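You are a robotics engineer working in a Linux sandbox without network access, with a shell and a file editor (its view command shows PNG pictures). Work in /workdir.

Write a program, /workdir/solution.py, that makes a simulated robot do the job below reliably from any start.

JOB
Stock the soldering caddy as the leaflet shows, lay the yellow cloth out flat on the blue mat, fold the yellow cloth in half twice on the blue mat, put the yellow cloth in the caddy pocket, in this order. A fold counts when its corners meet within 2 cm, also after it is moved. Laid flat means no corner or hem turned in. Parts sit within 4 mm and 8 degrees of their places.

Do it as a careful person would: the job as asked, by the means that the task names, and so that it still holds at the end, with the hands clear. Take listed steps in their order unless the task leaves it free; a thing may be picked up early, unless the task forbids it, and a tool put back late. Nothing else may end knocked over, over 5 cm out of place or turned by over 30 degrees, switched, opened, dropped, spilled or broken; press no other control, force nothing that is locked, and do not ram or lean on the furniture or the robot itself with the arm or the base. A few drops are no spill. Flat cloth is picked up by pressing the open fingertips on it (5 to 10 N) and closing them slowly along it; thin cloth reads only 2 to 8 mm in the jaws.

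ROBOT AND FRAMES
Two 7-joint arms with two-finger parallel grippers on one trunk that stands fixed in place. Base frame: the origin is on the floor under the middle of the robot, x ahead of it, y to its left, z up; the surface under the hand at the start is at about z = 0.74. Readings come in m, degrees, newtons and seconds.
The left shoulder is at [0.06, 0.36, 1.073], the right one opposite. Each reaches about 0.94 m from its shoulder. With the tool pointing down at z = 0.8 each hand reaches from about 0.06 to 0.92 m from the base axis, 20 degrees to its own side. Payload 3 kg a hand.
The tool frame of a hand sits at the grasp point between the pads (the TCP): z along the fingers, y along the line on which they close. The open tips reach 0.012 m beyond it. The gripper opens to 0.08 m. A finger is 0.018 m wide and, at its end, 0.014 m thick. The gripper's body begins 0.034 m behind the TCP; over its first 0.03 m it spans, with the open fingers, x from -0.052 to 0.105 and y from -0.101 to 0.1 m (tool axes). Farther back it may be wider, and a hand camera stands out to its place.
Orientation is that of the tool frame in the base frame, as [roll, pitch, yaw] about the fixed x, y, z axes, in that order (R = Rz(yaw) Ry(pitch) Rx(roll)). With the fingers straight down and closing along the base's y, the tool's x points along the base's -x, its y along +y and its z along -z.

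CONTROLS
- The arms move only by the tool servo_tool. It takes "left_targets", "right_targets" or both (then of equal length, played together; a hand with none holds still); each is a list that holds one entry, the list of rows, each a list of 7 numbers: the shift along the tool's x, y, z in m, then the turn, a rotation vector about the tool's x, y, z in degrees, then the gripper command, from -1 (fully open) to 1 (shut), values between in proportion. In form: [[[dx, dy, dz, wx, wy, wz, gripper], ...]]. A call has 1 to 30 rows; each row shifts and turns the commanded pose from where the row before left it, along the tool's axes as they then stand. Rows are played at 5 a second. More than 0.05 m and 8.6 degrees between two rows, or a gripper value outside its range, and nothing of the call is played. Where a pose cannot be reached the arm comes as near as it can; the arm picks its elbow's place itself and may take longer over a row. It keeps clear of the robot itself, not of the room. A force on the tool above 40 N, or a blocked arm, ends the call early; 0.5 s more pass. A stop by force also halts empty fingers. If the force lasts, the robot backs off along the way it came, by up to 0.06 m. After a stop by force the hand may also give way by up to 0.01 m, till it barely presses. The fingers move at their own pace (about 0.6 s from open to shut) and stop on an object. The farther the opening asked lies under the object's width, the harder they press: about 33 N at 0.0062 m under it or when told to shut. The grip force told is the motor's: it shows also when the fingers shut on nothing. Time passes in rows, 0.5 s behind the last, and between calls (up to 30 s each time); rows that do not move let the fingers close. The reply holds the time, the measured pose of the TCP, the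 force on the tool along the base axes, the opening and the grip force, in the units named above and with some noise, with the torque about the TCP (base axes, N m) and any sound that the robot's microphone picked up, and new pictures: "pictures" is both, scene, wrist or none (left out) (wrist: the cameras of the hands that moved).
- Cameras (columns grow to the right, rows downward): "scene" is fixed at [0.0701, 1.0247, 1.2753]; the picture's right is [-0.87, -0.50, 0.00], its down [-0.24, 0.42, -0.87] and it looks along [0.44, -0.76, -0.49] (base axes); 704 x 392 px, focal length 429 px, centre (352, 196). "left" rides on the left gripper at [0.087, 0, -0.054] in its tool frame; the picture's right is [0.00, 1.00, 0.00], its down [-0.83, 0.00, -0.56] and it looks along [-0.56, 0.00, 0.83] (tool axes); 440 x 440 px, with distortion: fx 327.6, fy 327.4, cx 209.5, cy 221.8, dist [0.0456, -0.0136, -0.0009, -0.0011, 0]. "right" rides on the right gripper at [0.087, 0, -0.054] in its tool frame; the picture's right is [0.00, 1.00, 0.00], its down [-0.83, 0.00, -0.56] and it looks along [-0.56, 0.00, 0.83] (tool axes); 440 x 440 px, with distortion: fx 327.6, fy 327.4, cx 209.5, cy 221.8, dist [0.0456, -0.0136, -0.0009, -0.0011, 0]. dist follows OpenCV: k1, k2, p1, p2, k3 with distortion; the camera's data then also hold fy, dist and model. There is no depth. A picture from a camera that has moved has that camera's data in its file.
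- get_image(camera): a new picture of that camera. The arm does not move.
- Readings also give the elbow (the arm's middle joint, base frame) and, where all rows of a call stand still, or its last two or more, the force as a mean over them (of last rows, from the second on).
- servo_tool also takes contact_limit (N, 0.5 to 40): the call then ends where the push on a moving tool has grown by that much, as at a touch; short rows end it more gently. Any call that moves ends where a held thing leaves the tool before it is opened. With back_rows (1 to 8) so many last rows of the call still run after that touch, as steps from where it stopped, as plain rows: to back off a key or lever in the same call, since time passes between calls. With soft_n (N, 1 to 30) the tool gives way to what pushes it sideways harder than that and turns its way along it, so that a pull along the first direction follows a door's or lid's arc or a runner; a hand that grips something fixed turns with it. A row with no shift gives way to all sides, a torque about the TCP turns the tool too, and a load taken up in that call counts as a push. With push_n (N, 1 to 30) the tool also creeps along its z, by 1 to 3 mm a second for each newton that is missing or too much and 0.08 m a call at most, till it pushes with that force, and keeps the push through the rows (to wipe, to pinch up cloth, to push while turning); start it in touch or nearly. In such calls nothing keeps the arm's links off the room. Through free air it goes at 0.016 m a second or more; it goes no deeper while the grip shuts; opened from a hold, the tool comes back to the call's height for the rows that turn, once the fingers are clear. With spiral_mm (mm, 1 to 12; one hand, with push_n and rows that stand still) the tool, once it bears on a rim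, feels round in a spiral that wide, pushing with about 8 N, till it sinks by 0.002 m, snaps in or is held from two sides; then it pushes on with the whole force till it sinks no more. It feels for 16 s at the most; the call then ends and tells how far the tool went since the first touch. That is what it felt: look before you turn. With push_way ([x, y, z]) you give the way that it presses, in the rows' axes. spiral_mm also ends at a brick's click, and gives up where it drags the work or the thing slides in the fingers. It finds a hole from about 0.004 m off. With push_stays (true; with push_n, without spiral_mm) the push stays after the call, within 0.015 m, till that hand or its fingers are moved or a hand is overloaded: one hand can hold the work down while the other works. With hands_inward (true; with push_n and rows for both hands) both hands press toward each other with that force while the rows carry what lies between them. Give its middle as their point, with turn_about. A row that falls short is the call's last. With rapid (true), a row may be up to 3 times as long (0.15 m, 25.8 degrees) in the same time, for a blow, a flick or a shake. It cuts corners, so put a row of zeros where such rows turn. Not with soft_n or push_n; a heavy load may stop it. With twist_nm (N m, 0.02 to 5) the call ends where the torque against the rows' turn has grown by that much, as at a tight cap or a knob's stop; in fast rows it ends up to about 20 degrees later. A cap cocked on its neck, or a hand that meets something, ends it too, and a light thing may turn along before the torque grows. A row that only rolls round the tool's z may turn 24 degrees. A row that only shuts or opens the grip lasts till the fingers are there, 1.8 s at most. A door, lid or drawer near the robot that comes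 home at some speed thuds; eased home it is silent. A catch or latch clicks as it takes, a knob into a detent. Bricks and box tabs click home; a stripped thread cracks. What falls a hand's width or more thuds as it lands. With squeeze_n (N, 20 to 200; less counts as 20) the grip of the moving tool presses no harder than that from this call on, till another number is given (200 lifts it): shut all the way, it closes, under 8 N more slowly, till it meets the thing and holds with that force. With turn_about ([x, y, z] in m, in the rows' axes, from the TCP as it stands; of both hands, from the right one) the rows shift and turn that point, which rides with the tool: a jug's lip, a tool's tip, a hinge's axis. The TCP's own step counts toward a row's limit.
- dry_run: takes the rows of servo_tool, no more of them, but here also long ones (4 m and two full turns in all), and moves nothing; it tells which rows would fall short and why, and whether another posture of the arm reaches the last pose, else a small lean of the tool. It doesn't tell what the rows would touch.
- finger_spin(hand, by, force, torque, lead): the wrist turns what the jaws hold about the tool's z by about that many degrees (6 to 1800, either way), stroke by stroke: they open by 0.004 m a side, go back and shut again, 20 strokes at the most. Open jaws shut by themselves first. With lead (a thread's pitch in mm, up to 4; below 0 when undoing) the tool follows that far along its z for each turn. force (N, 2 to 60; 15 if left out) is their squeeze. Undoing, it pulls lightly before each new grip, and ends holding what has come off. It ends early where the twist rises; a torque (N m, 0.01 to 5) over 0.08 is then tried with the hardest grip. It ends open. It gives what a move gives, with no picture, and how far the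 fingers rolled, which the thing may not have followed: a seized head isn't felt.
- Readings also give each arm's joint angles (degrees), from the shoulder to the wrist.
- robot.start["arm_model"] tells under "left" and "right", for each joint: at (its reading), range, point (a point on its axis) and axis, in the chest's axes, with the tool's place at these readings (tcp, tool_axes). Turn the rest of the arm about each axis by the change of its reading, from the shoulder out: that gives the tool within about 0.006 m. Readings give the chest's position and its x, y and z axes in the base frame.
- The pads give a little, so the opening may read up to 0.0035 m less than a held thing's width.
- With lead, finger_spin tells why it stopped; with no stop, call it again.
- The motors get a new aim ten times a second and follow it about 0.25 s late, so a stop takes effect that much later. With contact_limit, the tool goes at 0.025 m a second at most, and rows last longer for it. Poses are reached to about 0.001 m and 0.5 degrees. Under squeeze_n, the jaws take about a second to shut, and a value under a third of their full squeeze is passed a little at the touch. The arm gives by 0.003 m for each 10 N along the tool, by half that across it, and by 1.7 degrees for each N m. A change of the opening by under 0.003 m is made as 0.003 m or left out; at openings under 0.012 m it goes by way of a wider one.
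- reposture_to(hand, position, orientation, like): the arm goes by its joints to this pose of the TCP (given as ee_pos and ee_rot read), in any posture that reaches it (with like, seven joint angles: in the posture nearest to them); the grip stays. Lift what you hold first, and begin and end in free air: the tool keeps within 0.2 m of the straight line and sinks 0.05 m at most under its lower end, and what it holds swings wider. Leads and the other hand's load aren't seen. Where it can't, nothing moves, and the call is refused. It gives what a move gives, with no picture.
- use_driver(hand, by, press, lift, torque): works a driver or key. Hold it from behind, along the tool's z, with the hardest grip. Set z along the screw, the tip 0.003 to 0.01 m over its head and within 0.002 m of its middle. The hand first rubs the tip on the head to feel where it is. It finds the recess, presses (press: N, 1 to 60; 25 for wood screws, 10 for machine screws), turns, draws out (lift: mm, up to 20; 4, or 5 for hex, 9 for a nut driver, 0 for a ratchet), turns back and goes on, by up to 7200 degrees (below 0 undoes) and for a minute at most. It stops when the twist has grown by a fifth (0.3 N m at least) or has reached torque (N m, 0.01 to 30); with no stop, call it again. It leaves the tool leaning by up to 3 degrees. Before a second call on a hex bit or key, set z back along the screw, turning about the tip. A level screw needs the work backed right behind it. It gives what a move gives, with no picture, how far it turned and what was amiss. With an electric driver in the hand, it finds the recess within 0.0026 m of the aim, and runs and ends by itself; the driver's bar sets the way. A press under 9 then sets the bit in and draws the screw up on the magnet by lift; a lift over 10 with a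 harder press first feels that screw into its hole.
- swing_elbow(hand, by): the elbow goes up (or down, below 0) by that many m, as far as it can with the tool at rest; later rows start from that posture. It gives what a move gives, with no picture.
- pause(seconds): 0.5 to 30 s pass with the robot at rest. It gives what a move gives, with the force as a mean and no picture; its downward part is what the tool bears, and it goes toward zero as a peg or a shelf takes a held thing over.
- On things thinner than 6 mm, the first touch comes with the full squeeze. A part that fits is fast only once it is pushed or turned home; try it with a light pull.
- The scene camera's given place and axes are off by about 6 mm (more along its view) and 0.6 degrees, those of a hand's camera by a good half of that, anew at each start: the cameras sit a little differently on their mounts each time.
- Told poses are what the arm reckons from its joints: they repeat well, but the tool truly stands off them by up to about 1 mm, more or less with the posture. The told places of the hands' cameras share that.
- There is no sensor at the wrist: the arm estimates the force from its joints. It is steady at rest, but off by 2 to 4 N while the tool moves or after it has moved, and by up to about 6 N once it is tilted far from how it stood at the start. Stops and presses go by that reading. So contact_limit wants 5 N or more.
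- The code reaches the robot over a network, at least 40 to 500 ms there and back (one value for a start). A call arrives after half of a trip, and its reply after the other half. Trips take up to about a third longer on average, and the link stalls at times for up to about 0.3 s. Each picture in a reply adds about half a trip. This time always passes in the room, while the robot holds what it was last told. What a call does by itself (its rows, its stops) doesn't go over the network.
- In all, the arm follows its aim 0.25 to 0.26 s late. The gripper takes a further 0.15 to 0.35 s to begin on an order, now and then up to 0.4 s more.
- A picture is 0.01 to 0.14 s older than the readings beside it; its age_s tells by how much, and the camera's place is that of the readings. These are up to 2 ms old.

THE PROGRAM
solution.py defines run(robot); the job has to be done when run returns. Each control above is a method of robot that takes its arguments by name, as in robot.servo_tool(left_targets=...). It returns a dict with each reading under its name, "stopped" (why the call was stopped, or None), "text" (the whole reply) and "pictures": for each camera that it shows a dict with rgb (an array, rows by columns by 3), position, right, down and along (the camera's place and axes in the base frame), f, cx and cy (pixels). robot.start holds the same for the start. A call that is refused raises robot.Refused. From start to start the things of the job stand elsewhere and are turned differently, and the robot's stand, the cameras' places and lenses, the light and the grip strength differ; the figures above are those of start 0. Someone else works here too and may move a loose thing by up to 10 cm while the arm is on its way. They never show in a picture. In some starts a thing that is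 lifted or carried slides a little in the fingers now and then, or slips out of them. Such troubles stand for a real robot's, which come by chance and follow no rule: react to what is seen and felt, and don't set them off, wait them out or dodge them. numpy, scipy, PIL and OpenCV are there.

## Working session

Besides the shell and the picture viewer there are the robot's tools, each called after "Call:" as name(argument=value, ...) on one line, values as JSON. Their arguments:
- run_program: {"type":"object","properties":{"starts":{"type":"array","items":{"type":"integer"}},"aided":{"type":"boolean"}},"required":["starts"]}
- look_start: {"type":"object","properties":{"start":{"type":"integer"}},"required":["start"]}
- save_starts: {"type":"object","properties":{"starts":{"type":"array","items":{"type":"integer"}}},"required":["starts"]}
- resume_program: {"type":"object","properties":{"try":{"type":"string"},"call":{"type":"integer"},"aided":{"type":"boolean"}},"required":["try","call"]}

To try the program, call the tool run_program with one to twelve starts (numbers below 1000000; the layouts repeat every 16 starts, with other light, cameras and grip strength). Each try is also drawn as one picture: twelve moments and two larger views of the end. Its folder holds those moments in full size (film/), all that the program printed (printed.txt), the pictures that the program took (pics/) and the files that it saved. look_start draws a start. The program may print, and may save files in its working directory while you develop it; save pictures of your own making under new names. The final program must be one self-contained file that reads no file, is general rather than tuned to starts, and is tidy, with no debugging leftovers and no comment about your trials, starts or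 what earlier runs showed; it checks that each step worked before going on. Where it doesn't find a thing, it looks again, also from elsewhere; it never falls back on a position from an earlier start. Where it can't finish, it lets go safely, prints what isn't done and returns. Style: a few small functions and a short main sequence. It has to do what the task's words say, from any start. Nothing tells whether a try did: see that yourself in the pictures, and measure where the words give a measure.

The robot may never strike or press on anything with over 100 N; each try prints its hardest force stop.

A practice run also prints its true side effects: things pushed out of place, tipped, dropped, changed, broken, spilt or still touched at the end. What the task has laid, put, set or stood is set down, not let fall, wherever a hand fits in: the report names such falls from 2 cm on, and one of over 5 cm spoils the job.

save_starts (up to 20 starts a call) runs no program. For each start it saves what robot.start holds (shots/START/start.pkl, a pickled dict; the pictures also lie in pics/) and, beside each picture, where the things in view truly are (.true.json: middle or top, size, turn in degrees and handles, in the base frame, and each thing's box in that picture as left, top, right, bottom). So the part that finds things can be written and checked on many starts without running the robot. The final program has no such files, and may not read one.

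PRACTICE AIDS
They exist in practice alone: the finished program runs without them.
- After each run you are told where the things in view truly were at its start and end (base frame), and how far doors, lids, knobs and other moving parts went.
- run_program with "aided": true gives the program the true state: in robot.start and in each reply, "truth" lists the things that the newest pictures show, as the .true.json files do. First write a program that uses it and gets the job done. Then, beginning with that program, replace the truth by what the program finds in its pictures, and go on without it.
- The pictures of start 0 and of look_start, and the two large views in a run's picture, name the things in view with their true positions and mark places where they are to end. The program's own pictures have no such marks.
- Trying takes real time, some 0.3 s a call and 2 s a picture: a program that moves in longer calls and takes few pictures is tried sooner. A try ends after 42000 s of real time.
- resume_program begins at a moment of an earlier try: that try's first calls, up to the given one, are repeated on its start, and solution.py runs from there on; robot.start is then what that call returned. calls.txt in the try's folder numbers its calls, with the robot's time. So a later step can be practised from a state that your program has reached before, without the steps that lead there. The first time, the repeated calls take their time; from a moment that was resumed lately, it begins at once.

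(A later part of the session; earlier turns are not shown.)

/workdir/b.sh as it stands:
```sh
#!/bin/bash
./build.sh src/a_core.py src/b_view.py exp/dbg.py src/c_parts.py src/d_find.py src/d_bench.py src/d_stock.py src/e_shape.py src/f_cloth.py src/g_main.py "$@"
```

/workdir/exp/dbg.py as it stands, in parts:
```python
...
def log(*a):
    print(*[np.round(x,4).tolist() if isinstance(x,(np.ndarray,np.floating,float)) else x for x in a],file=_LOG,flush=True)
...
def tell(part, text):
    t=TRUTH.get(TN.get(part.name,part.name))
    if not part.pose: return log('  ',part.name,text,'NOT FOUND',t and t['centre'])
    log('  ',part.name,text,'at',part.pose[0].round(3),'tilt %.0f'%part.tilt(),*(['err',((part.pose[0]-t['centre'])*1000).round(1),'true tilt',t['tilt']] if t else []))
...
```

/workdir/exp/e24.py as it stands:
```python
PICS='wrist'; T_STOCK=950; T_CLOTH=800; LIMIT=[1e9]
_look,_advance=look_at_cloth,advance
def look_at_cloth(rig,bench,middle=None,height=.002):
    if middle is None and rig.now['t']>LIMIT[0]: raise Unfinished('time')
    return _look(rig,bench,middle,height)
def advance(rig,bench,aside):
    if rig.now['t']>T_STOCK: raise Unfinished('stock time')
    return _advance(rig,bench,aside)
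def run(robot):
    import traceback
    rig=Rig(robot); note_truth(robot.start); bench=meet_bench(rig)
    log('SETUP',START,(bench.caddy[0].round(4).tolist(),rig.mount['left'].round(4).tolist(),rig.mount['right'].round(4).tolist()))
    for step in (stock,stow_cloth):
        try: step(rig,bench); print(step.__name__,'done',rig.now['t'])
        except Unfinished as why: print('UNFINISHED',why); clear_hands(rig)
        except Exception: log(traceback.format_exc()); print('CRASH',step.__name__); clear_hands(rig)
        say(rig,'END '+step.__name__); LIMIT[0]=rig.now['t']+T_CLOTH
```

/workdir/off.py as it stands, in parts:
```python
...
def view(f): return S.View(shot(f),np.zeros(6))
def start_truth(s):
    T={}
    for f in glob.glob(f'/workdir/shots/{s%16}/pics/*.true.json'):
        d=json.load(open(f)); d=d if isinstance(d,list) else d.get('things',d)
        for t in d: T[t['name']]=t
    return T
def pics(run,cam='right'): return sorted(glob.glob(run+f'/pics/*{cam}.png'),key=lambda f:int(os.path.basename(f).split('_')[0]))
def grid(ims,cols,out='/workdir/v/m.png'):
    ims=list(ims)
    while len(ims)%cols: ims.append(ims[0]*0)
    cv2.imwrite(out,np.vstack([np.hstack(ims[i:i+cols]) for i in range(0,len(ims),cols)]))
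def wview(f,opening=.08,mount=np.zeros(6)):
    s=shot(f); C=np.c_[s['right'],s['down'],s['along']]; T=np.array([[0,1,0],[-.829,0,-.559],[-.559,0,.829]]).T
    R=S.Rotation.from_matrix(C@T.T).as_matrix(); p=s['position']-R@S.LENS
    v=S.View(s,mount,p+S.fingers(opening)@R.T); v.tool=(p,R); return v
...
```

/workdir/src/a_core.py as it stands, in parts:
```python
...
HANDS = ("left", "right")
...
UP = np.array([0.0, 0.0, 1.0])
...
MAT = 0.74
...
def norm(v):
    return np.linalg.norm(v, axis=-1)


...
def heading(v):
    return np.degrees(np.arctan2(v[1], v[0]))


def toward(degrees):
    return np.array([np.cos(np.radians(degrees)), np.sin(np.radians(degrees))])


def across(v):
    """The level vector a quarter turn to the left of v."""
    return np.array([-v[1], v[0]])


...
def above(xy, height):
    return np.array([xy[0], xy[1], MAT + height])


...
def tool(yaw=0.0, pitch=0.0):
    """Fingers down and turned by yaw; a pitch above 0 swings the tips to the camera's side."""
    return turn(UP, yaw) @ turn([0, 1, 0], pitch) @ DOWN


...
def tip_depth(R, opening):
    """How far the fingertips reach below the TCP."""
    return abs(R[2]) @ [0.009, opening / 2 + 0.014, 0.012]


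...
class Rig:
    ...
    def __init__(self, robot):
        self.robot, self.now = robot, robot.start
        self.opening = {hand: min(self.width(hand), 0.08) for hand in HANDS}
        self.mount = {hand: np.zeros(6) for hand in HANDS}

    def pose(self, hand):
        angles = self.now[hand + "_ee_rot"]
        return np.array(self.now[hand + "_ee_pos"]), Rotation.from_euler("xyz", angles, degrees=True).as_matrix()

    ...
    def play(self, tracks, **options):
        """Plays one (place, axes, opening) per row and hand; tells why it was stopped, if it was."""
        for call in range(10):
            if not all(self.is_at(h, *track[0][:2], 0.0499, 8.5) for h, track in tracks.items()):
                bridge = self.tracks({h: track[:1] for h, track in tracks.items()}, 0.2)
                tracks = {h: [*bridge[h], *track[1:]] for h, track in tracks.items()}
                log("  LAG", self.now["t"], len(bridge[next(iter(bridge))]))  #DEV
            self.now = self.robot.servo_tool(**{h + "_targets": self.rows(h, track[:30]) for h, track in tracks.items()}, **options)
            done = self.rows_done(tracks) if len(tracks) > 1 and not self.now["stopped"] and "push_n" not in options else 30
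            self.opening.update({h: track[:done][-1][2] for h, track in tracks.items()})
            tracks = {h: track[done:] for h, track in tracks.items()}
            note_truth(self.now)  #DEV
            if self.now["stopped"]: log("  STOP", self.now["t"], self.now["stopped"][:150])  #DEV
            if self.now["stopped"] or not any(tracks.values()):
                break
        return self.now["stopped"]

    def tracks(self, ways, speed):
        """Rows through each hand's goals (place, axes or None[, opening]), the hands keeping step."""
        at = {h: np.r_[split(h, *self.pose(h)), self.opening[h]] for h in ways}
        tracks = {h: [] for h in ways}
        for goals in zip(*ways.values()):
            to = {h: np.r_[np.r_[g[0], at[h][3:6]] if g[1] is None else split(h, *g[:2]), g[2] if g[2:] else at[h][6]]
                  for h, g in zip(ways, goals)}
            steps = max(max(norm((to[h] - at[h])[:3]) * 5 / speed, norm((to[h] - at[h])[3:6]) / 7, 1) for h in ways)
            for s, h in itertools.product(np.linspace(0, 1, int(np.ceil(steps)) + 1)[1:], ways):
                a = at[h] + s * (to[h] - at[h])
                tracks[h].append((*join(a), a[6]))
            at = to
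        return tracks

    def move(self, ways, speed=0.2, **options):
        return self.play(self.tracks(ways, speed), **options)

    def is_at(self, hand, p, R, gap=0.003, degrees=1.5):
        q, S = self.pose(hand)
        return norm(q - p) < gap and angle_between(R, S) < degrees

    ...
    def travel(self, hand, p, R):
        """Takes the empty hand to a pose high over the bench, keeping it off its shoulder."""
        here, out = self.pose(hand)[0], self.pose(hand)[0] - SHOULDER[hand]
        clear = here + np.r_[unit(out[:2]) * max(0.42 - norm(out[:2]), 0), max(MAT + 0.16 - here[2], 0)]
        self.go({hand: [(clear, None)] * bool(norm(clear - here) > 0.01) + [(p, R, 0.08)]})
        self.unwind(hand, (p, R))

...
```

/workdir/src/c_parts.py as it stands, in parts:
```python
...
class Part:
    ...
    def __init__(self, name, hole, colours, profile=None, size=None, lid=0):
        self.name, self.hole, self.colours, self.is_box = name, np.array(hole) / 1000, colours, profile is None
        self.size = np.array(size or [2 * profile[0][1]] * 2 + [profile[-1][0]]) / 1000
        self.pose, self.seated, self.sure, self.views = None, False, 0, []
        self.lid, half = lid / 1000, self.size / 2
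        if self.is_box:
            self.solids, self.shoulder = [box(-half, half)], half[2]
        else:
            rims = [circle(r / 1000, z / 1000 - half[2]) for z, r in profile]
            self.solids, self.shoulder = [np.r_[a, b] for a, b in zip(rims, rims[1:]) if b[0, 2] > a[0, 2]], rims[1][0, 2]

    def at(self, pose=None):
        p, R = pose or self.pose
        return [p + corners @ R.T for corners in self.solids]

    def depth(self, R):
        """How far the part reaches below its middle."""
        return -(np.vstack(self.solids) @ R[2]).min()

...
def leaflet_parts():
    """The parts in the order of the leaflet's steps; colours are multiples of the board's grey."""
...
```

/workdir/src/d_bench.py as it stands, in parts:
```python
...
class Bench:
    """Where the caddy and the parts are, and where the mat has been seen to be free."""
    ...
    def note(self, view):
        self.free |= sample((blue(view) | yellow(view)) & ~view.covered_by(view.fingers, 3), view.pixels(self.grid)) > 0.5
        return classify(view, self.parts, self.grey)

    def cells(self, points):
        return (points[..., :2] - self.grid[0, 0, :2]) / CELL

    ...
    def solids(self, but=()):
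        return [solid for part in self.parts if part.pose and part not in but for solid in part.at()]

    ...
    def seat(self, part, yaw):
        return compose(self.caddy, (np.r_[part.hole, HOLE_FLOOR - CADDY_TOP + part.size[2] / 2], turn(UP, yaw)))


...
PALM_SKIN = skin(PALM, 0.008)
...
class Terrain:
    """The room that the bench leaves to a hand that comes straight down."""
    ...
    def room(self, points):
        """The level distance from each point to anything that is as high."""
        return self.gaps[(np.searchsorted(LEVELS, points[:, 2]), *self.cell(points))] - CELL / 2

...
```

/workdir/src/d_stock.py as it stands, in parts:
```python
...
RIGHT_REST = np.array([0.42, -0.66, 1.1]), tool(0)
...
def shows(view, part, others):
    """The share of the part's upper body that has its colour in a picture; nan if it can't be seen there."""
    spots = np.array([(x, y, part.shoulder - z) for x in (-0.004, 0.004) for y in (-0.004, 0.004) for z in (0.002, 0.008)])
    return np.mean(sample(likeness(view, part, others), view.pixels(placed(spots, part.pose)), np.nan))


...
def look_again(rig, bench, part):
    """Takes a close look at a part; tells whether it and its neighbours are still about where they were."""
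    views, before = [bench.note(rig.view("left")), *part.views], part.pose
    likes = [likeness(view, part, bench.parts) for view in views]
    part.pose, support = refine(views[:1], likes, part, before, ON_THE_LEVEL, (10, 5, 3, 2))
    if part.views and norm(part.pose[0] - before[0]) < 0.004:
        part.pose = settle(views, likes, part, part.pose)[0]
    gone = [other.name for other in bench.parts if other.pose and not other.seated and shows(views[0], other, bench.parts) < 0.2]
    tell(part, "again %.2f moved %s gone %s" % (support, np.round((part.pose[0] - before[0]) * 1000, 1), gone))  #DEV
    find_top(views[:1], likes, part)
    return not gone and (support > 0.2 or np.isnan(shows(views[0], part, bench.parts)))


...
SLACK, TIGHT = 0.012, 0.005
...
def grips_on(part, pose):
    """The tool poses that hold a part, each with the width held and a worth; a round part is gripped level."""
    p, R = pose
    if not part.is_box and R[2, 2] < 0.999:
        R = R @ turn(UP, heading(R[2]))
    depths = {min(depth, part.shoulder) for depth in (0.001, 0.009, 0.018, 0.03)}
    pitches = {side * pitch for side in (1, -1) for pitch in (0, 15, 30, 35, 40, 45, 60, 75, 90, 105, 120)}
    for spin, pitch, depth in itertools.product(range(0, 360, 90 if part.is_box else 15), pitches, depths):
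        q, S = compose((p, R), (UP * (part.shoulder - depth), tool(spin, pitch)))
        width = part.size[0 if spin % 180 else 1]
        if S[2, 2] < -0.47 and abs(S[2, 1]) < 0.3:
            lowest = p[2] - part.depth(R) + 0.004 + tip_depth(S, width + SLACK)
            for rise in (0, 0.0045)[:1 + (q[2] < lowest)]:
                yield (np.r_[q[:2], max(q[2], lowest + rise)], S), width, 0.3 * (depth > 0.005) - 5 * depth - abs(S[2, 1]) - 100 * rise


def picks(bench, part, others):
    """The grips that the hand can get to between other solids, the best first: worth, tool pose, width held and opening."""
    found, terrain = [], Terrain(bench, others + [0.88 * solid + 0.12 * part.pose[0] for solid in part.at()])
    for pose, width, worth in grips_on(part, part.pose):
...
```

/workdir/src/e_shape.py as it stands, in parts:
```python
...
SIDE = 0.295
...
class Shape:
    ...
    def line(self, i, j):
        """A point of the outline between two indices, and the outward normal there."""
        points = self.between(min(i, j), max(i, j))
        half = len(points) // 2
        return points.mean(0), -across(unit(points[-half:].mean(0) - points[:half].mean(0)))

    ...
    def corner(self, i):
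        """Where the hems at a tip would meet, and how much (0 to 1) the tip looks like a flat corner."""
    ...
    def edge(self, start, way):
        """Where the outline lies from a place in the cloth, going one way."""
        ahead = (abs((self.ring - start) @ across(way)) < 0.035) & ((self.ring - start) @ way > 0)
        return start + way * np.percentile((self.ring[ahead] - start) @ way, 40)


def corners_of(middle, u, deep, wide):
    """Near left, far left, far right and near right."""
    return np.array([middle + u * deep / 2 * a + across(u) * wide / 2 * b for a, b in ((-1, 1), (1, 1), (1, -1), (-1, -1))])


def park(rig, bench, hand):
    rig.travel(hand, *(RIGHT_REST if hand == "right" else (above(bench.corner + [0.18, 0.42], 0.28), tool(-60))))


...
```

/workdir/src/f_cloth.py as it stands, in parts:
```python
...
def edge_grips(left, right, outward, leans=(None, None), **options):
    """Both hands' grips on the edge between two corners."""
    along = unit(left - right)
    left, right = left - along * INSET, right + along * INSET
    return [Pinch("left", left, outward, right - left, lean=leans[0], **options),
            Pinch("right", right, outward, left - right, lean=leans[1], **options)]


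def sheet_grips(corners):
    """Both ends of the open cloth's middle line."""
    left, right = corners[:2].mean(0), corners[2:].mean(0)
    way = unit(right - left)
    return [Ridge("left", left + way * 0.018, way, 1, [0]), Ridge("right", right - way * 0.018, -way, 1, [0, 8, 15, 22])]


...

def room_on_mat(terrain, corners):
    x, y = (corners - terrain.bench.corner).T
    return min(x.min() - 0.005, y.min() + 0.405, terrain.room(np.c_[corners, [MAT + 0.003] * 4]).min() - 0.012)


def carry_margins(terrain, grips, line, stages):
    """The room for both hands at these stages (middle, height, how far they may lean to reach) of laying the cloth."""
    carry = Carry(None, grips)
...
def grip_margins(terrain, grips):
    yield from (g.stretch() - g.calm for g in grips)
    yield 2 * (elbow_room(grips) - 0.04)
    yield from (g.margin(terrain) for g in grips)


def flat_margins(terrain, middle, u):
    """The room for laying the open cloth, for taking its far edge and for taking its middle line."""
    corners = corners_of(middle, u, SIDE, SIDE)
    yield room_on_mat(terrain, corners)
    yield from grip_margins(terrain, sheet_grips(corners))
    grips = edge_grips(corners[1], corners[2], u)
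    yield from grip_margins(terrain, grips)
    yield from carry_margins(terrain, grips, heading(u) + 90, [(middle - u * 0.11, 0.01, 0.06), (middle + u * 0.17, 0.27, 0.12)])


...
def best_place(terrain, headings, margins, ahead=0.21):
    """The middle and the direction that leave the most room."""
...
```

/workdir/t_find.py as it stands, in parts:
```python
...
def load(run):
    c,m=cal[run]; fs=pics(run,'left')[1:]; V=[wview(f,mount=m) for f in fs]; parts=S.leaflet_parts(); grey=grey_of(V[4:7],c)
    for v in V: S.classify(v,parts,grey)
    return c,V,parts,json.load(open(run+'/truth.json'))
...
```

```bash
cd /workdir && cat t_plan3.py; cat fake.py | head -60; cat t_lip.py; grep -n "braid" runs/039_start653/log.txt | head -20 | cut -c1-220
```

```text
# offline: plan the whole stocking for all layouts (+ random moves) with a mock rig. args: seed0 layouts...
from t_find import *
poses={int(r[-3:])%16:q for r,q in pickle.load(open('v/poses.pkl','rb')).items()}
class Rb:
    class Refused(Exception): pass
    def __init__(s): s.start=pickle.load(open('/workdir/shots/0/start.pkl','rb'))
    def dry_run(s,**k): return {'text':'every row is in reach'}
S.log=lambda *a: LOG.append(' '.join(str(np.round(x,3).tolist() if isinstance(x,np.ndarray) else x) for x in a))
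seed=int(sys.argv[1])
for L in map(int,sys.argv[2:]):
    LOG=[]; rng=np.random.default_rng(seed*100+L); T=start_truth(L); parts=S.leaflet_parts(); bc=T['caddy board']['centre']
    c=(np.array([bc[0],bc[1]+.035,.772]),np.eye(3)); rig=S.Rig(Rb()); b=S.Bench.__new__(S.Bench); b.caddy,b.parts=c,parts
    b.grid=np.mgrid[-0.36:0.46:S.CELL,-0.4:0.66:S.CELL,0:1][...,0].transpose(1,2,0)+S.above(c[0],0)
    b.free=(b.grid[...,0]<bc[0]+.2)|(b.grid[...,1]>bc[1]+.23)
    for i,p in enumerate(parts):
        if L in poses: p.pose=poses[L][i]
        else:
            t=T[TN.get(p.name,p.name)]; R=S.turn(S.UP,t['yaw'])@S.turn([1,0,0],t['tilt']); p.pose=(np.array(t['centre']),R)
        if p.tilt()>135 or 45<p.tilt() and rng.random()<.5 and seed: p.pose=(p.pose[0],p.pose[1]@S.turn([0,1,0],180))
    note=''
    if seed:
        p=parts[rng.integers(8)]; ter=S.Terrain(b,b.solids([p]))
        for k in range(200):
            R=S.turn(S.UP,rng.uniform(0,360))@(S.turn([1,0,0],90) if rng.random()<.6 else np.eye(3))
            q=S.above(p.pose[0][:2]+rng.uniform(-.1,.1,2),p.depth(R)); on=abs(q[0]-bc[0])<.135 and q[1]<bc[1]+.25; q[2]+=.01*on
            if q[0]>bc[0]-.18 and q[0]<bc[0]+.24 and ter.room(S.skin(p.at((q+S.UP*.001,R)),.005)).min()>.003: p.pose=(q,R); note='%s at %s tilt %.0f'%(p.name,(q-c[0]).round(2),p.tilt()); break
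    out=[]; aside=[]; t0=time.time()
    for p in parts: p.views=[1]
    def shift(rig,b,who,seat):
        plan=S.plan_shift(rig,b,who,seat)
        if not plan: out.append('('+who.name[:4]+')'); return None
        who.pose=plan[3]; who.views=[]; who.seated=S.norm(plan[3][0]-b.seat(who,0)[0])<.001
        out.append(who.name[:4]+('!' if who.seated else '^' if who.tilt()<2 else '_')+('' if seat else '*')+('T' if plan[2]-plan[1]<.01 else '')); return True
    S.shift=shift; S.say=lambda *a: None
    for it in range(22):
        if not S.advance(rig,b,aside): break
    print(L,'OK ' if all(p.seated for p in parts) else 'BAD',' '.join(out),'%.0fs'%(time.time()-t0),note,flush=True)
    if len(sys.argv)==3: print('\n'.join(l for l in LOG))
# smoke test: a robot that only integrates rows and hands out saved pictures
from off import *
import pickle
from scipy.spatial.transform import Rotation as Ro
class Fake:
    class Refused(Exception): pass
    def __init__(s,start,files):
        s.start=pickle.load(open(f'/workdir/shots/{start%16}/start.pkl','rb')); s.start['truth']=list(start_truth(start).values()); s.n=dict(s.start); s.files=list(files); s.calls=0
    def servo_tool(s,**k):
        s.calls+=1; n=dict(s.n)
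        for h in('left','right'):
            if h+'_targets' in k:
                rows=k[h+'_targets'][0]; assert 1<=len(rows)<=30,len(rows)
                p=np.array(n[h+'_ee_pos']); R=Ro.from_euler('xyz',n[h+'_ee_rot'],degrees=True)
                for r in rows:
                    assert np.linalg.norm(r[:3])<=.05 and np.linalg.norm(r[3:6])<=8.6,r
                    p=p+R.apply(r[:3]); R=R*Ro.from_rotvec(r[3:6],degrees=True); assert p[2]>.750,p
                n[h+'_ee_pos']=p.round(4).tolist(); n[h+'_ee_rot']=R.as_euler('xyz',degrees=True).round(2).tolist(); n[h+'_grip_width']=max(.004,(1-r[6])*.04)
        if 'left_targets' in k and 'right_targets' in k: assert len(k['left_targets'][0])==len(k['right_targets'][0])
        n['text']=''; n['t']=round(n['t']+len(rows)/5+.7,1); s.n=n; return n
    def reposture_to(s,**k): return s.n
    def dry_run(s,**k): return {'text':'every row is in reach'}
    def get_image(s,camera):
        if s.n[camera+'_ee_pos'][2]>1.1 and len(s.files)>1 or not hasattr(s,'f'): s.f=s.files.pop(0)
        return {'pictures':{camera:shot(s.f)}}
if __name__=='__main__':
    r=Fake(49,[f'runs/010_start49/pics/{k:03d}_right.png' for k in (80,89,97,97,97)])
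    S.corner_below=lambda rig,hand,way,outward: rig.pose(hand)[0][:2]+way*.07+outward*.018
    S.note_truth(r.start); S.run(r); print(r.calls,r.n['t']); print(open('/tmp/off/log.txt').read()[-1500:])
# lips after F spreads vs. grip. t_lip.py RUNS
import sys,re,glob,numpy as np
R=[]
for run in sys.argv[1:]:
  for f in sorted(glob.glob(f'runs/{run}_start*/log.txt')):
    op=None
    for l in open(f):
        if l.startswith('state'):
            c=np.array(eval(l[6:l.index(' open')])); b=float(l.split('open ')[1].split()[0])
            if op and op.get('flip') and 'w' in op and 'pts' in op: op['after']=c; op['to']=b; R.append(op)
            op={'c':c,'from':b,'f':f[5:17]}
        elif op is None: continue
        elif l.startswith('close') and 'pts' not in op: op['c']=np.array(eval(l[6:l.index(' open')]))
        elif l.startswith('  plan'): op['pts']=np.array(eval(re.search(r'(\[\[.*\]\])',l)[1]))
        elif l.startswith('pinched') and 'w' not in op:
            op['w']=[float(x)*1000 for x in re.findall(r' w ([0-9.]+)',l)]; op['tcp']=np.array([eval(x) for x in re.findall(r'\| [lr] (\[.*?\])',l)])
        elif 'laid flipped' in l: op['flip']='True' in l
        elif l.startswith('AIM'): op=None
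rows=[]
for o in R:
    if o['to']<.85: continue
    for k in (0,1):
        p=o['pts'][k]; t=o['tcp'][k,:2]; n=(p-t)/np.linalg.norm(p-t); e=np.array([-n[1],n[0]]); e*=np.sign(e@(o['pts'][1-k]-p))
        i=np.argmin(np.linalg.norm(o['c'][:,:2]-p,axis=1)); d=o['c'][i,:2]-t
        if np.linalg.norm(o['c'][i,:2]-p)>.035: continue
        rows.append((o['f'],'LR'[k],i,round(-d@e*1000),round(d@n*1000),round((o['c'][i,2]-.74)*1000),round(o['w'][k],1),round((o['after'][i,2]-.74)*1000),o['from'],o['to']))
print('hand corner inset bite z0 w z')
for r in sorted(rows,key=lambda r:(r[7])): print(*r)
10:  top braid box [-0.009, 0.009, -0.009, 0.009] 0
11:   braid box survey 0.42 at [0.318, 0.201, 0.749] tilt 90 err [-122.7, -118.7, -27.0] true tilt 0
61:   cleaner bottle again 0.61 moved [0.6 2.4 0. ] gone ['braid box'] at [0.454, 0.563, 0.786] tilt 0 err [-1.9, 0.9, 0.0] true tilt 0
67:  top braid box [0.181, -0.181, -0.002, 0.002] 0
68:   braid box survey 0.52 at [0.441, 0.321, 0.776] tilt 0 err [-0.4, 0.6, 0.0] true tilt 0
99:== braid box t 309.2 real 839
100:  plan braid box 5.33 92 21 pick [0.441, 0.321, 0.793, 0.0, -0.0, 0.684] 0.0354 put [0.512, 0.175, 0.797, 0.0, -0.0, 0.084] 0.0104 w [0.048, 0.06]
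101:   braid box again 0.68 moved [ 0.  -0.1 -1.7] gone [] at [0.441, 0.321, 0.774] tilt 1 err [-0.4, 0.5, -1.7] true tilt 0
102:  top braid box [0.126, -0.126, -0.004, 0.004] 0.1789
106:   braid box held at [0.443, 0.317, 0.916] tilt 1 err [-37.0, 0.2, 156.9] true tilt 90
111:  top braid box [0.952, -0.952, -0.023, 0.023] 0
112:   braid box survey 0.51 at [0.479, 0.318, 0.759] tilt 90 err [-1.0, 0.9, 0.0] true tilt 90
116:== braid box t 330.2 real 899
117:   braid box again 0.38 moved [-0.1 -0.   0. ] gone [] at [0.479, 0.318, 0.759] tilt 90 err [-1.1, 0.8, 0.0] true tilt 90
118:  top braid box [0.342, -0.342, -0.012, 0.012] 0.9292
128:== braid box t 366.1 real 990
129:   braid box again 0.37 moved [0. 0. 0.] gone [] at [0.479, 0.318, 0.759] tilt 90 err [-1.1, 0.8, 0.0] true tilt 90
130:  top braid box [0.344, -0.344, -0.014, 0.014] 1.2598
140:== braid box t 395.4 real 1057
141:   braid box again 0.56 moved [0. 0. 0.] gone [] at [0.479, 0.318, 0.759] tilt 90 err [-1.1, 0.8, 0.0] true tilt 90
```

```bash
cd /workdir && python3 - <<'E'
import re
def sub(f,a,b,n=1):
    s=open(f).read(); assert s.count(a)>=1,(f,a); assert n==0 or s.count(a)==n,(f,a,s.count(a)); open(f,'w').write(s.replace(a,b))
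# stocking
sub('src/c_parts.py',"self.pose, self.seated, self.sure, self.views = None, False, 0, []","self.pose, self.seated, self.sure, self.views, self.missed_at = None, False, 0, [], np.zeros(3)")
sub('src/d_stock.py',"""    gone = [other.name for other in bench.parts if other.pose and not other.seated and shows(views[0], other, bench.parts) < 0.2]
    tell(part, "again %.2f moved %s gone %s" % (support, np.round((part.pose[0] - before[0]) * 1000, 1), gone))  #DEV
""","""    gone = [other for other in bench.parts if other.pose and not other.seated and norm(other.pose[0] - other.missed_at) > 0.005
            and shows(views[0], other, bench.parts) < 0.2]
    for other in gone:
        other.missed_at = other.pose[0]
    tell(part, "again %.2f moved %s gone %s" % (support, np.round((part.pose[0] - before[0]) * 1000, 1), [o.name for o in gone]))  #DEV
""")
sub('src/d_stock.py',"""0.3 * (depth > 0.005) - 5 * depth - abs(S[2, 1]) - 100 * rise
""","""0.3 * (depth > 0.005) - 5 * depth - abs(S[2, 1]) - 100 * rise
    for side, pitch in itertools.product((90, -90), (0, 20, -20)):
        if abs(R[2, 2]) < 0.3 and part.size[2] < 0.066:
            S = tool(heading(R[:, 2]) + side, pitch)
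            yield (p + UP * max(0.004 + tip_depth(S, part.size[2] + SLACK) - part.depth(R), 0), S), part.size[2], -1
""")
sub('src/d_stock.py','each with the width held and a worth; a round part is gripped level."""','each with the width held and a worth; a short one that lies may be held by its ends."""')
# guard
sub('src/a_core.py',"""        self.mount = {hand: np.zeros(6) for hand in HANDS}
""","""        self.mount = {hand: np.zeros(6) for hand in HANDS}
        self.keep_off = lambda p, R: p
""")
sub('src/a_core.py',"bridge = self.tracks({h: track[:1] for h, track in tracks.items()}, 0.2)","bridge = self.steps({h: track[:1] for h, track in tracks.items()}, 0.2)")
sub('src/a_core.py',"    def tracks(self, ways, speed):\n","    def steps(self, ways, speed):\n")
sub('src/a_core.py',"norm((to[h] - at[h])[3:6]) / 7, 1) for h in ways)","norm((to[h] - at[h])[3:6]) / 7 - 0.01, 1) for h in ways)")
sub('src/a_core.py',"""        return tracks

    def move(""","""        return tracks

    def tracks(self, ways, speed):
        \"\"\"The steps through the goals, bent round what is in the way.\"\"\"
        return self.steps({h: [(self.keep_off(p, R), R, opening) for p, R, opening in track]
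                           for h, track in self.steps(ways, speed).items()}, 0.245)

    def move(""")
s=open('src/d_bench.py').read()
s+='''
    def keep_off(self, p, R):
        """The place, drawn back as far as it takes to keep the gripper's body off the things on the bench."""
        places, palm = p + np.arange(0, 0.3, 0.005)[:, None] * [-1, 0, 0.3], PALM_SKIN @ R.T - 0.003 * UP
        q = next((q for q in places if self.room(q + palm).min() > 0), p)  #DEV
        if norm(q - p) > 0.001 and p[2] < MAT + 0.06: log("  KEPT OFF", p, q - p)  #DEV
        return next((q for q in places if self.room(q + palm).min() > 0), p)
'''
open('src/d_bench.py','w').write(s)
sub('src/e_shape.py',"""    rig.travel(hand, *(RIGHT_REST if hand == "right" else (above(bench.corner + [0.18, 0.42], 0.28), tool(-60))))
""","""    left_rest = above(np.maximum(bench.corner + [0.18, 0.42], [0.5, 0]), 0.28), tool(-60)
    rig.travel(hand, *(RIGHT_REST if hand == "right" else left_rest))
""")
f='src/f_cloth.py'
sub(f,'''def flat_margins(terrain, middle, u):
    """The room for laying the open cloth, for taking its far edge and for taking its middle line."""
    corners = corners_of(middle, u, SIDE, SIDE)
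    yield room_on_mat(terrain, corners)
    yield from grip_margins(terrain, sheet_grips(corners))
    grips = edge_grips(corners[1], corners[2], u)
    yield from grip_margins(terrain, grips)
    yield from carry_margins(terrain, grips, heading(u) + 90, [(middle - u * 0.11, 0.01, 0.06), (middle + u * 0.17, 0.27, 0.12)])
''','''def sheet_margins(terrain, middle, u, edge):
    """The room for laying the open cloth and for taking its left (0), far (1) or right (2) edge."""
    corners = corners_of(middle, u, SIDE, SIDE)
    yield room_on_mat(terrain, corners)
    yield from grip_margins(terrain, edge_grips(corners[edge], corners[edge + 1], toward(heading(u) + 90 - 90 * edge)))
    stages = [(middle - u * 0.11, 0.01, 0.06), (middle + u * 0.17, 0.27, 0.12)]
    yield from carry_margins(terrain, edge_grips(corners[1], corners[2], u), heading(u) + 90, stages)


def flat_margins(terrain, middle, u):
    """The room for laying the open cloth, for taking its far edge and for taking its middle line."""
    yield from grip_margins(terrain, sheet_grips(corners_of(middle, u, SIDE, SIDE)))
    yield from sheet_margins(terrain, middle, u, 1)
''')
E
cat off.py | head -40; cat build.sh
```

```text
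# offline helpers: load solution.py as a module, load saved pictures as shots
import json,glob,os,cv2,numpy as np,importlib.util,sys
os.makedirs('/tmp/off',exist_ok=True); _c=os.getcwd(); os.chdir('/tmp/off')
spec=importlib.util.spec_from_file_location('S','/workdir/solution.py'); S=importlib.util.module_from_spec(spec); spec.loader.exec_module(S); os.chdir(_c)
def shot(f):
    j=json.load(open(f[:-3]+'json')); d={k:(np.array(v) if isinstance(v,list) else v) for k,v in j.items()}
    d['rgb']=np.ascontiguousarray(cv2.imread(f)[:,:,::-1]); return d
def view(f): return S.View(shot(f),np.zeros(6))
def start_truth(s):
    T={}
    for f in glob.glob(f'/workdir/shots/{s%16}/pics/*.true.json'):
        d=json.load(open(f)); d=d if isinstance(d,list) else d.get('things',d)
        for t in d: T[t['name']]=t
    return T
def pics(run,cam='right'): return sorted(glob.glob(run+f'/pics/*{cam}.png'),key=lambda f:int(os.path.basename(f).split('_')[0]))
def grid(ims,cols,out='/workdir/v/m.png'):
    ims=list(ims)
    while len(ims)%cols: ims.append(ims[0]*0)
    cv2.imwrite(out,np.vstack([np.hstack(ims[i:i+cols]) for i in range(0,len(ims),cols)]))
def wview(f,opening=.08,mount=np.zeros(6)):
    s=shot(f); C=np.c_[s['right'],s['down'],s['along']]; T=np.array([[0,1,0],[-.829,0,-.559],[-.559,0,.829]]).T
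    R=S.Rotation.from_matrix(C@T.T).as_matrix(); p=s['position']-R@S.LENS
    v=S.View(s,mount,p+S.fingers(opening)@R.T); v.tool=(p,R); return v
def draw(v,solids,im=None,k=2,col=(0,255,255)):
    if im is None: im=cv2.resize(v.shot['rgb'][:,:,::-1],None,fx=k,fy=k,interpolation=cv2.INTER_CUBIC)
    for c in solids: cv2.polylines(im,[cv2.convexHull(np.int32(((v.pixels(c)+.5)*k-.5)*16))],True,col,1,cv2.LINE_AA,shift=4)
    return im
#!/bin/bash
cd /workdir; for f in "$@"; do cat $f; echo; echo; done > solution.py; python3 -m py_compile solution.py && wc -l solution.py
```

```bash
cd /workdir && ./b.sh exp/e24.py && cat > t_ter.py <<'E'
# terrains of run 039 (cached in v/free.pkl)
from off import *
import pickle,functools
@functools.cache
def terrain(s):
    T=start_truth(s); bc=T['caddy board']['centre']; c=(np.array([bc[0],bc[1]+.035,.772]),np.eye(3)); run='runs/039_start%d'%s
    b=S.Bench(c,S.leaflet_parts(),[wview(pics(run,'left')[1])]); b.grey=np.array([90.,90,90])
    F=pickle.load(open('v/free.pkl','rb')) if os.path.exists('v/free.pkl') else {}
    if s not in F:
        R=pics(run)[1:]; w=[f for f in R[3:] if view(f).at[2]>1.19][:1]
        for f in pics(run,'left')[1:2]+pics(run,'left')[5:8]+w: b.note(wview(f))
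        F[s]=b.free; pickle.dump(F,open('v/free.pkl','wb'))
    b.free=F[s].copy()
    for p in b.parts: p.pose=b.seat(p,90)
    return S.Terrain(b,b.solids())
STARTS=[640,641,642,643,644,646,648,650,651,652,653,655]
E
cat > t_place.py <<'E'
from t_ter import *
import time
S.log=lambda *a: print('  ',a[1].round(3),round(a[2]),int(a[3].min()*1000),np.argsort(a[3])[:3].tolist(),end='')
ims=[]
for s in STARTS:
    t=time.time(); ter=terrain(s); b=ter.bench; print(s%16,b.corner.round(2),end='')
    a=S.best_place(ter,range(0,31,5),S.flat_margins)
    l=S.best_place(ter,range(-35,-9,5),lambda *x:S.sheet_margins(*x,0)); r=S.best_place(ter,range(10,41,5),lambda *x:S.sheet_margins(*x,2)); print(' %.0fs'%(time.time()-t))
    im=cv2.applyColorMap(np.uint8(np.clip((ter.heights-.74)*2500,0,255)),cv2.COLORMAP_JET)
    for p,col in ((a,(255,255,255)),(l,(0,255,0)),(r,(0,255,255))): cv2.polylines(im,[np.int32(b.cells(S.corners_of(*p,S.SIDE,S.SIDE))[:,::-1])],True,col)
    ims.append(im[::-1,::-1][20:340,330:])
grid(ims,4)
E
python3 t_place.py
```

```text
1874 solution.py
0 [ 0.4  -0.08]   [ 0.195 -0.2  ] 13 11 [5, 9, 3]   [ 0.185 -0.21 ] -15 -3 [3, 11, 5]   [ 0.15  -0.095] 43 -63 [0, 4, 9] 3s
1 [0.35 0.02]   [ 0.24  -0.235] 2 13 [9, 5, 10]   [ 0.19 -0.21] -7 21 [0, 3, 5]   [ 0.17 -0.09] 12 -14 [4, 0, 9] 3s
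2 [0.35 0.07]   [ 0.24  -0.205] 2 47 [5, 1, 4]   [ 0.2   -0.215] -7 26 [0, 3, 4]   [ 0.21 -0.12] 40 -13 [0, 4, 9] 2s
3 [ 0.3  -0.08]   [ 0.205 -0.205] 13 17 [5, 1, 4]   [ 0.2   -0.215] -15 9 [0, 5, 4]   [ 0.195 -0.09 ] 43 -18 [0, 4, 9] 2s
4 [ 0.25 -0.03]   [ 0.285 -0.1  ] 30 -1 [3, 9, 10]   [ 0.22 -0.21] -23 -3 [5, 4, 0]   [ 0.21 -0.16] 40 -13 [0, 4, 5] 2s
6 [ 0.35 -0.13]   [ 0.19 -0.2 ] 10 14 [5, 9, 4]   [ 0.19  -0.205] -15 3 [4, 11, 0]   [ 0.155 -0.09 ] 43 -58 [0, 4, 9] 3s
8 [ 0.25 -0.03]   [ 0.225 -0.21 ] 20 2 [1, 4, 9]   [ 0.195 -0.235] -7 6 [0, 7, 5]   [ 0.21 -0.16] 40 -13 [0, 4, 5] 2s
10 [ 0.3  -0.13]   [ 0.24  -0.195] 12 24 [9, 5, 4]   [ 0.19 -0.21] -10 14 [0, 3, 4]   [ 0.175 -0.09 ] 43 -38 [0, 4, 9] 2s
11 [ 0.35 -0.03]   [ 0.24 -0.2 ] 10 34 [5, 9, 3]   [ 0.195 -0.21 ] -10 15 [3, 4, 0]   [ 0.19 -0.09] 43 -23 [0, 4, 9] 2s
12 [ 0.3  -0.08]   [ 0.2  -0.21] 15 14 [5, 4, 1]   [ 0.19 -0.21] -7 20 [3, 0, 4]   [ 0.195 -0.09 ] 43 -18 [0, 4, 9] 2s
13 [ 0.35 -0.08]   [ 0.2   -0.195] 5 25 [9, 5, 4]   [ 0.195 -0.21 ] -13 10 [3, 4, 0]   [ 0.175 -0.09 ] 43 -41 [4, 0, 9] 2s
15 [ 0.25 -0.08]   [ 0.275 -0.195] 12 30 [4, 10, 9]   [ 0.215 -0.215] -7 26 [0, 4, 7]   [ 0.21 -0.1 ] 40 -13 [0, 4, 9] 2s
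```

View /workdir/v/m.png

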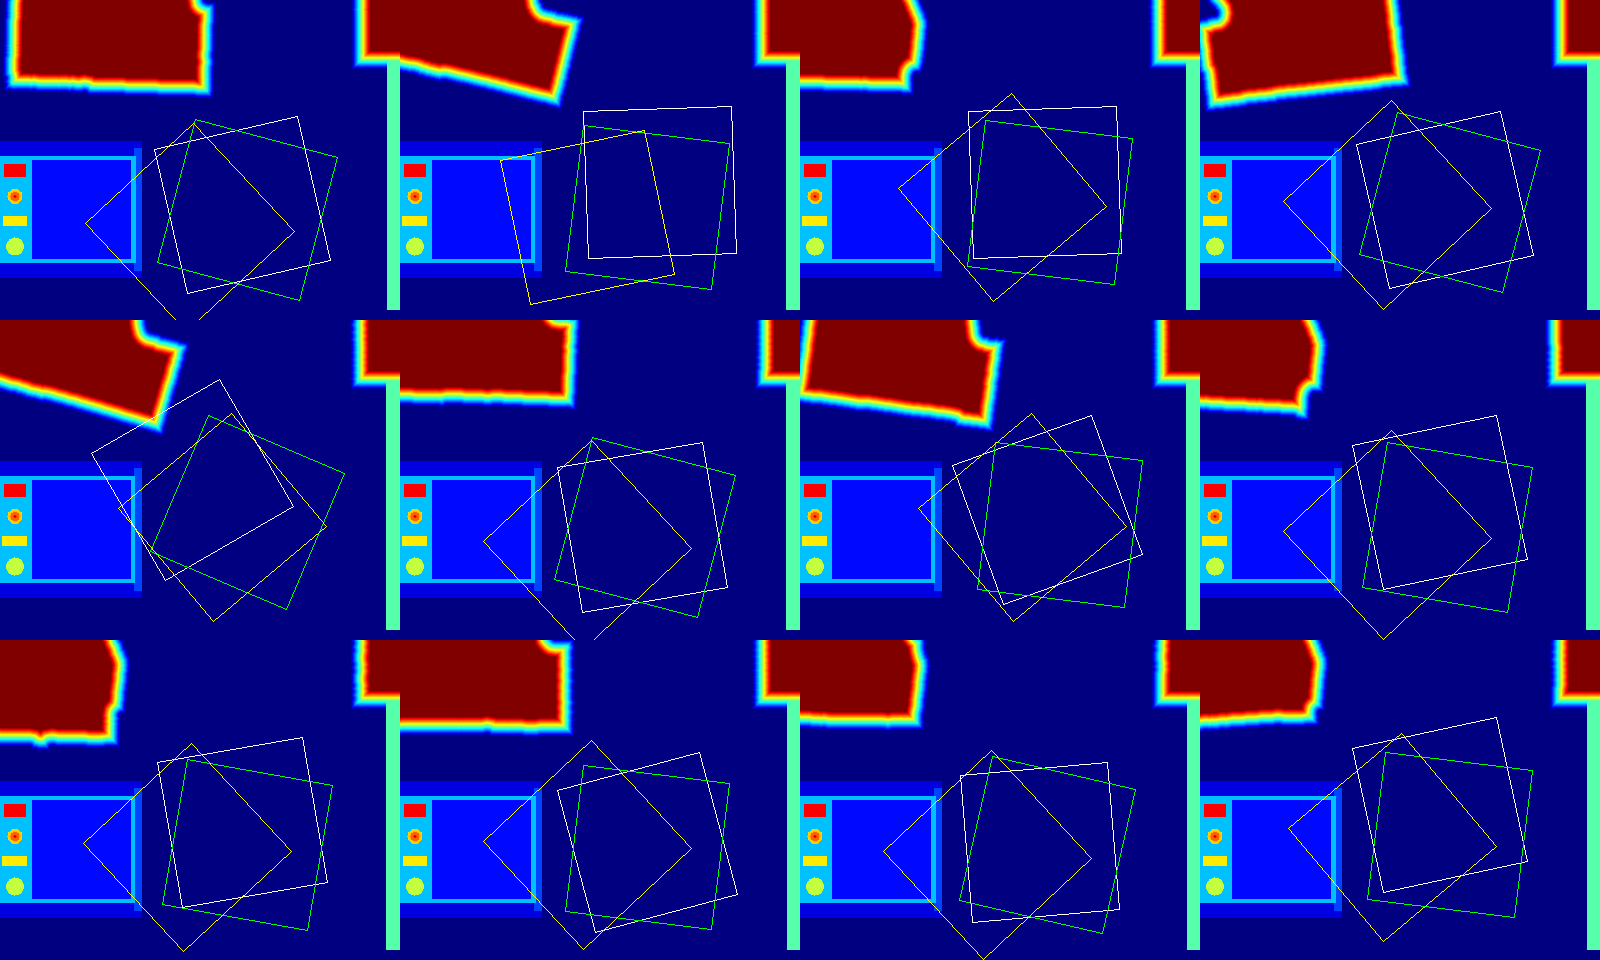

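```bash
cd /workdir && cat > ed.py <<'E'
def sub(f,a,b,n=1):
    s=open(f).read(); assert s.count(a)>=1,(f,a); assert n==0 or s.count(a)==n,(f,a,s.count(a)); open(f,'w').write(s.replace(a,b))
def swap(f,name,new):
    """replace a top-level function or a method (by its def line's start)"""
    import re
    s=open(f).read(); i=s.index(name); i=s.rfind('\n',0,i)+1; ind=len(s[i:])-len(s[i:].lstrip(' '))
    m=re.search(r'\n+(?= {0,%d}[^ \n])'%ind,s[i:]); j=i+m.start() if m else len(s.rstrip('\n'))
    open(f,'w').write(s[:i]+new.strip('\n')+s[j:])
E
python3 - <<'E'
from ed import *
f='src/f_cloth.py'
swap(f,'def room_on_mat(','''
def room_on_mat(terrain, corners):
    x, y = (corners - terrain.bench.corner).T
    hems = np.linspace(corners, np.roll(corners, 1, 0), 12).reshape(-1, 2)
    room = terrain.room(np.c_[hems, [MAT + 0.003] * len(hems)])
    return min(x.min() - 0.005, y.min() + 0.405, room.min() - 0.012 - np.mean(room < 0))
''')
swap(f,'def sheet_margins(','''
def spread_margins(terrain, middle, u):
    """The room for the hands as they lay the open cloth from far to near."""
    grips = edge_grips(*corners_of(middle, u, SIDE, SIDE)[1:3], u)
    return carry_margins(terrain, grips, heading(u) + 90, [(middle - u * 0.11, 0.01, 0.06), (middle + u * 0.17, 0.27, 0.12)])


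def aslant_margins(terrain, middle, u):
    """The room for laying cloth that is not yet open on its right, and for taking its left edge."""
    yield room_on_mat(terrain, corners_of(middle + across(u) * 0.02, u, SIDE, SIDE - 0.04))
    yield from grip_margins(terrain, edge_grips(*corners_of(middle, u, SIDE, SIDE)[:2], across(u)))
    yield from spread_margins(terrain, middle, u)
''')
swap(f,'def flat_margins(','''
def flat_margins(terrain, middle, u):
    """The room for laying the open cloth, for taking its far edge and for taking its middle line."""
    corners = corners_of(middle, u, SIDE, SIDE)
    yield room_on_mat(terrain, corners)
    yield from grip_margins(terrain, sheet_grips(corners))
    yield from grip_margins(terrain, edge_grips(*corners[1:3], u))
    yield from spread_margins(terrain, middle, u)
''')
sub('t_place.py',"l=S.best_place(ter,range(-35,-9,5),lambda *x:S.sheet_margins(*x,0)); r=S.best_place(ter,range(10,41,5),lambda *x:S.sheet_margins(*x,2));","l=S.best_place(ter,range(-30,-14,5),S.aslant_margins); r=S.best_place(ter,range(30,61,5),S.strip_margins); S.best_place(ter,range(0,41,10),S.stack_margins,.27);")
sub('t_place.py',",(r,(0,255,255)))",")")
E
./b.sh exp/e24.py; python3 t_place.py; python3 - <<'E'
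from t_ter import *
for s in (644,648):
  t=terrain(s); c=t.bench.corner
  for x,y,a in ((.2,-.2,20),(.22,-.21,20),(.21,-.21,25),(.2,-.21,28),(.24,-.23,10),(.18,-.24,0),(.2,-.22,15)):
    m=np.array(list(S.flat_margins(t,c+[x,y],S.toward(a)))); print(s,x,y,a,(m[:11]*1000).astype(int),int(m[11:].min()*1000))
E
```

```text
1883 solution.py
0 [ 0.4  -0.08]   [ 0.195 -0.2  ] 13 11 [0, 9, 4]   [ 0.175 -0.215] -15 0 [0, 3, 11]   [ 0.15  -0.185] 60 6 [3, 0, 11]   [ 0.21 -0.22] 20 44 [3, 4, 5] 1s
1 [0.35 0.02]   [ 0.24  -0.235] 2 13 [9, 0, 10]   [ 0.205 -0.235] -18 22 [0, 5, 4]   [ 0.195 -0.205] 48 35 [0, 11, 14]   [ 0.25 -0.18] 40 44 [3, 9, 10] 1s
2 [0.35 0.07]   [ 0.24 -0.21] 0 48 [0, 2, 5]   [ 0.21  -0.235] -12 34 [0, 3, 4]   [ 0.205 -0.21 ] 43 40 [0, 11, 3]   [ 0.27 -0.18] 30 44 [3, 14, 0] 1s
3 [ 0.3  -0.08]   [ 0.205 -0.205] 13 17 [0, 2, 5]   [ 0.195 -0.23 ] -15 18 [5, 0, 4]   [ 0.185 -0.2  ] 55 25 [0, 3, 7]   [ 0.245 -0.225] 30 44 [3, 2, 5] 1s
4 [ 0.25 -0.03]   [ 0.22 -0.21] 23 2 [0, 9, 5]   [ 0.225 -0.245] -17 14 [0, 5, 7]   [ 0.245 -0.21 ] 48 32 [14, 0, 11]   [ 0.27  -0.185] 43 40 [3, 10, 9] 1s
6 [ 0.35 -0.13]   [ 0.19 -0.2 ] 10 14 [0, 9, 5]   [ 0.18 -0.21] -15 5 [0, 11, 3]   [ 0.155 -0.18 ] 57 4 [11, 0, 3]   [ 0.23 -0.18] 30 44 [3, 4, 14] 1s
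8 [ 0.25 -0.03]   [ 0.225 -0.21 ] 20 2 [2, 5, 9]   [ 0.21 -0.22] -20 -6 [5, 7, 0]   [ 0.25  -0.225] 43 12 [14, 7, 11]   [ 0.27 -0.21] 40 37 [10, 9, 2] 1s
10 [ 0.3  -0.13]   [ 0.235 -0.205] 13 23 [0, 5, 9]   [ 0.195 -0.225] -15 19 [3, 0, 11]   [ 0.185 -0.185] 55 9 [0, 11, 3]   [ 0.27 -0.18] 30 44 [3, 4, 14] 1s
11 [ 0.35 -0.03]   [ 0.23  -0.205] 8 33 [0, 9, 5]   [ 0.2  -0.23] -15 25 [0, 3, 4]   [ 0.18  -0.205] 55 29 [0, 11, 3]   [ 0.27 -0.18] 30 44 [3, 14, 0] 1s
12 [ 0.3  -0.08]   [ 0.2  -0.21] 15 14 [0, 5, 2]   [ 0.195 -0.23 ] -12 22 [5, 0, 3]   [ 0.185 -0.2  ] 55 25 [0, 3, 7]   [ 0.25 -0.22] 30 44 [3, 9, 5] 1s
13 [ 0.35 -0.08]   [ 0.2   -0.195] 5 25 [0, 9, 5]   [ 0.19 -0.22] -15 15 [0, 3, 4]   [ 0.17 -0.19] 55 15 [0, 11, 3]   [ 0.25 -0.22] 30 44 [3, 4, 5] 1s
15 [ 0.25 -0.08]   [ 0.285 -0.195] 12 25 [0, 10, 9]   [ 0.225 -0.235] -12 32 [7, 3, 0]   [ 0.24 -0.2 ] 55 24 [3, 0, 11]   [ 0.35 -0.22] 30 44 [3, 4, 5] 1s
644 0.2 -0.2 20 [ -1  92 -24 285  57 -24 346 277 213   3  81] 81
644 0.22 -0.21 20 [  5 112  -2 285  67  -2 368 296 210  -6  59] 94
644 0.21 -0.21 25 [ -1 103   2 273  68   2 346 295 199   4  70] 89
644 0.2 -0.21 28 [ -4  96   1 265  71   1 331 289 193   1  79] 85
644 0.24 -0.23 10 [  4 149 -12 285  78 -12 426 298 226  -6  56] 94
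644 0.18 -0.24 0 [  17  132 -101  285  101 -101  421  218  234   30   71] 9
644 0.2 -0.22 15 [  4 111 -36 285  76 -36 375 267 218  -3  79] 68
648 0.2 -0.2 20 [ -1  92 -24 285  57 -24 346 277 213   3  82] 81
648 0.22 -0.21 20 [  5 112  -2 285  67  -2 368 296 210   6  61] 94
648 0.21 -0.21 25 [ -1 103   2 273  68   2 346 295 199   4  71] 89
648 0.2 -0.21 28 [ -4  96   1 265  71   1 331 289 193   1  81] 85
648 0.24 -0.23 10 [  1 149 -12 285  71 -12 426 298 226  -6  56] 94
648 0.18 -0.24 0 [  17  132 -101  285  101 -101  421  218  234   -6   72] 9
648 0.2 -0.22 15 [  4 111 -36 285  76 -36 375 267 218   2  79] 68
```

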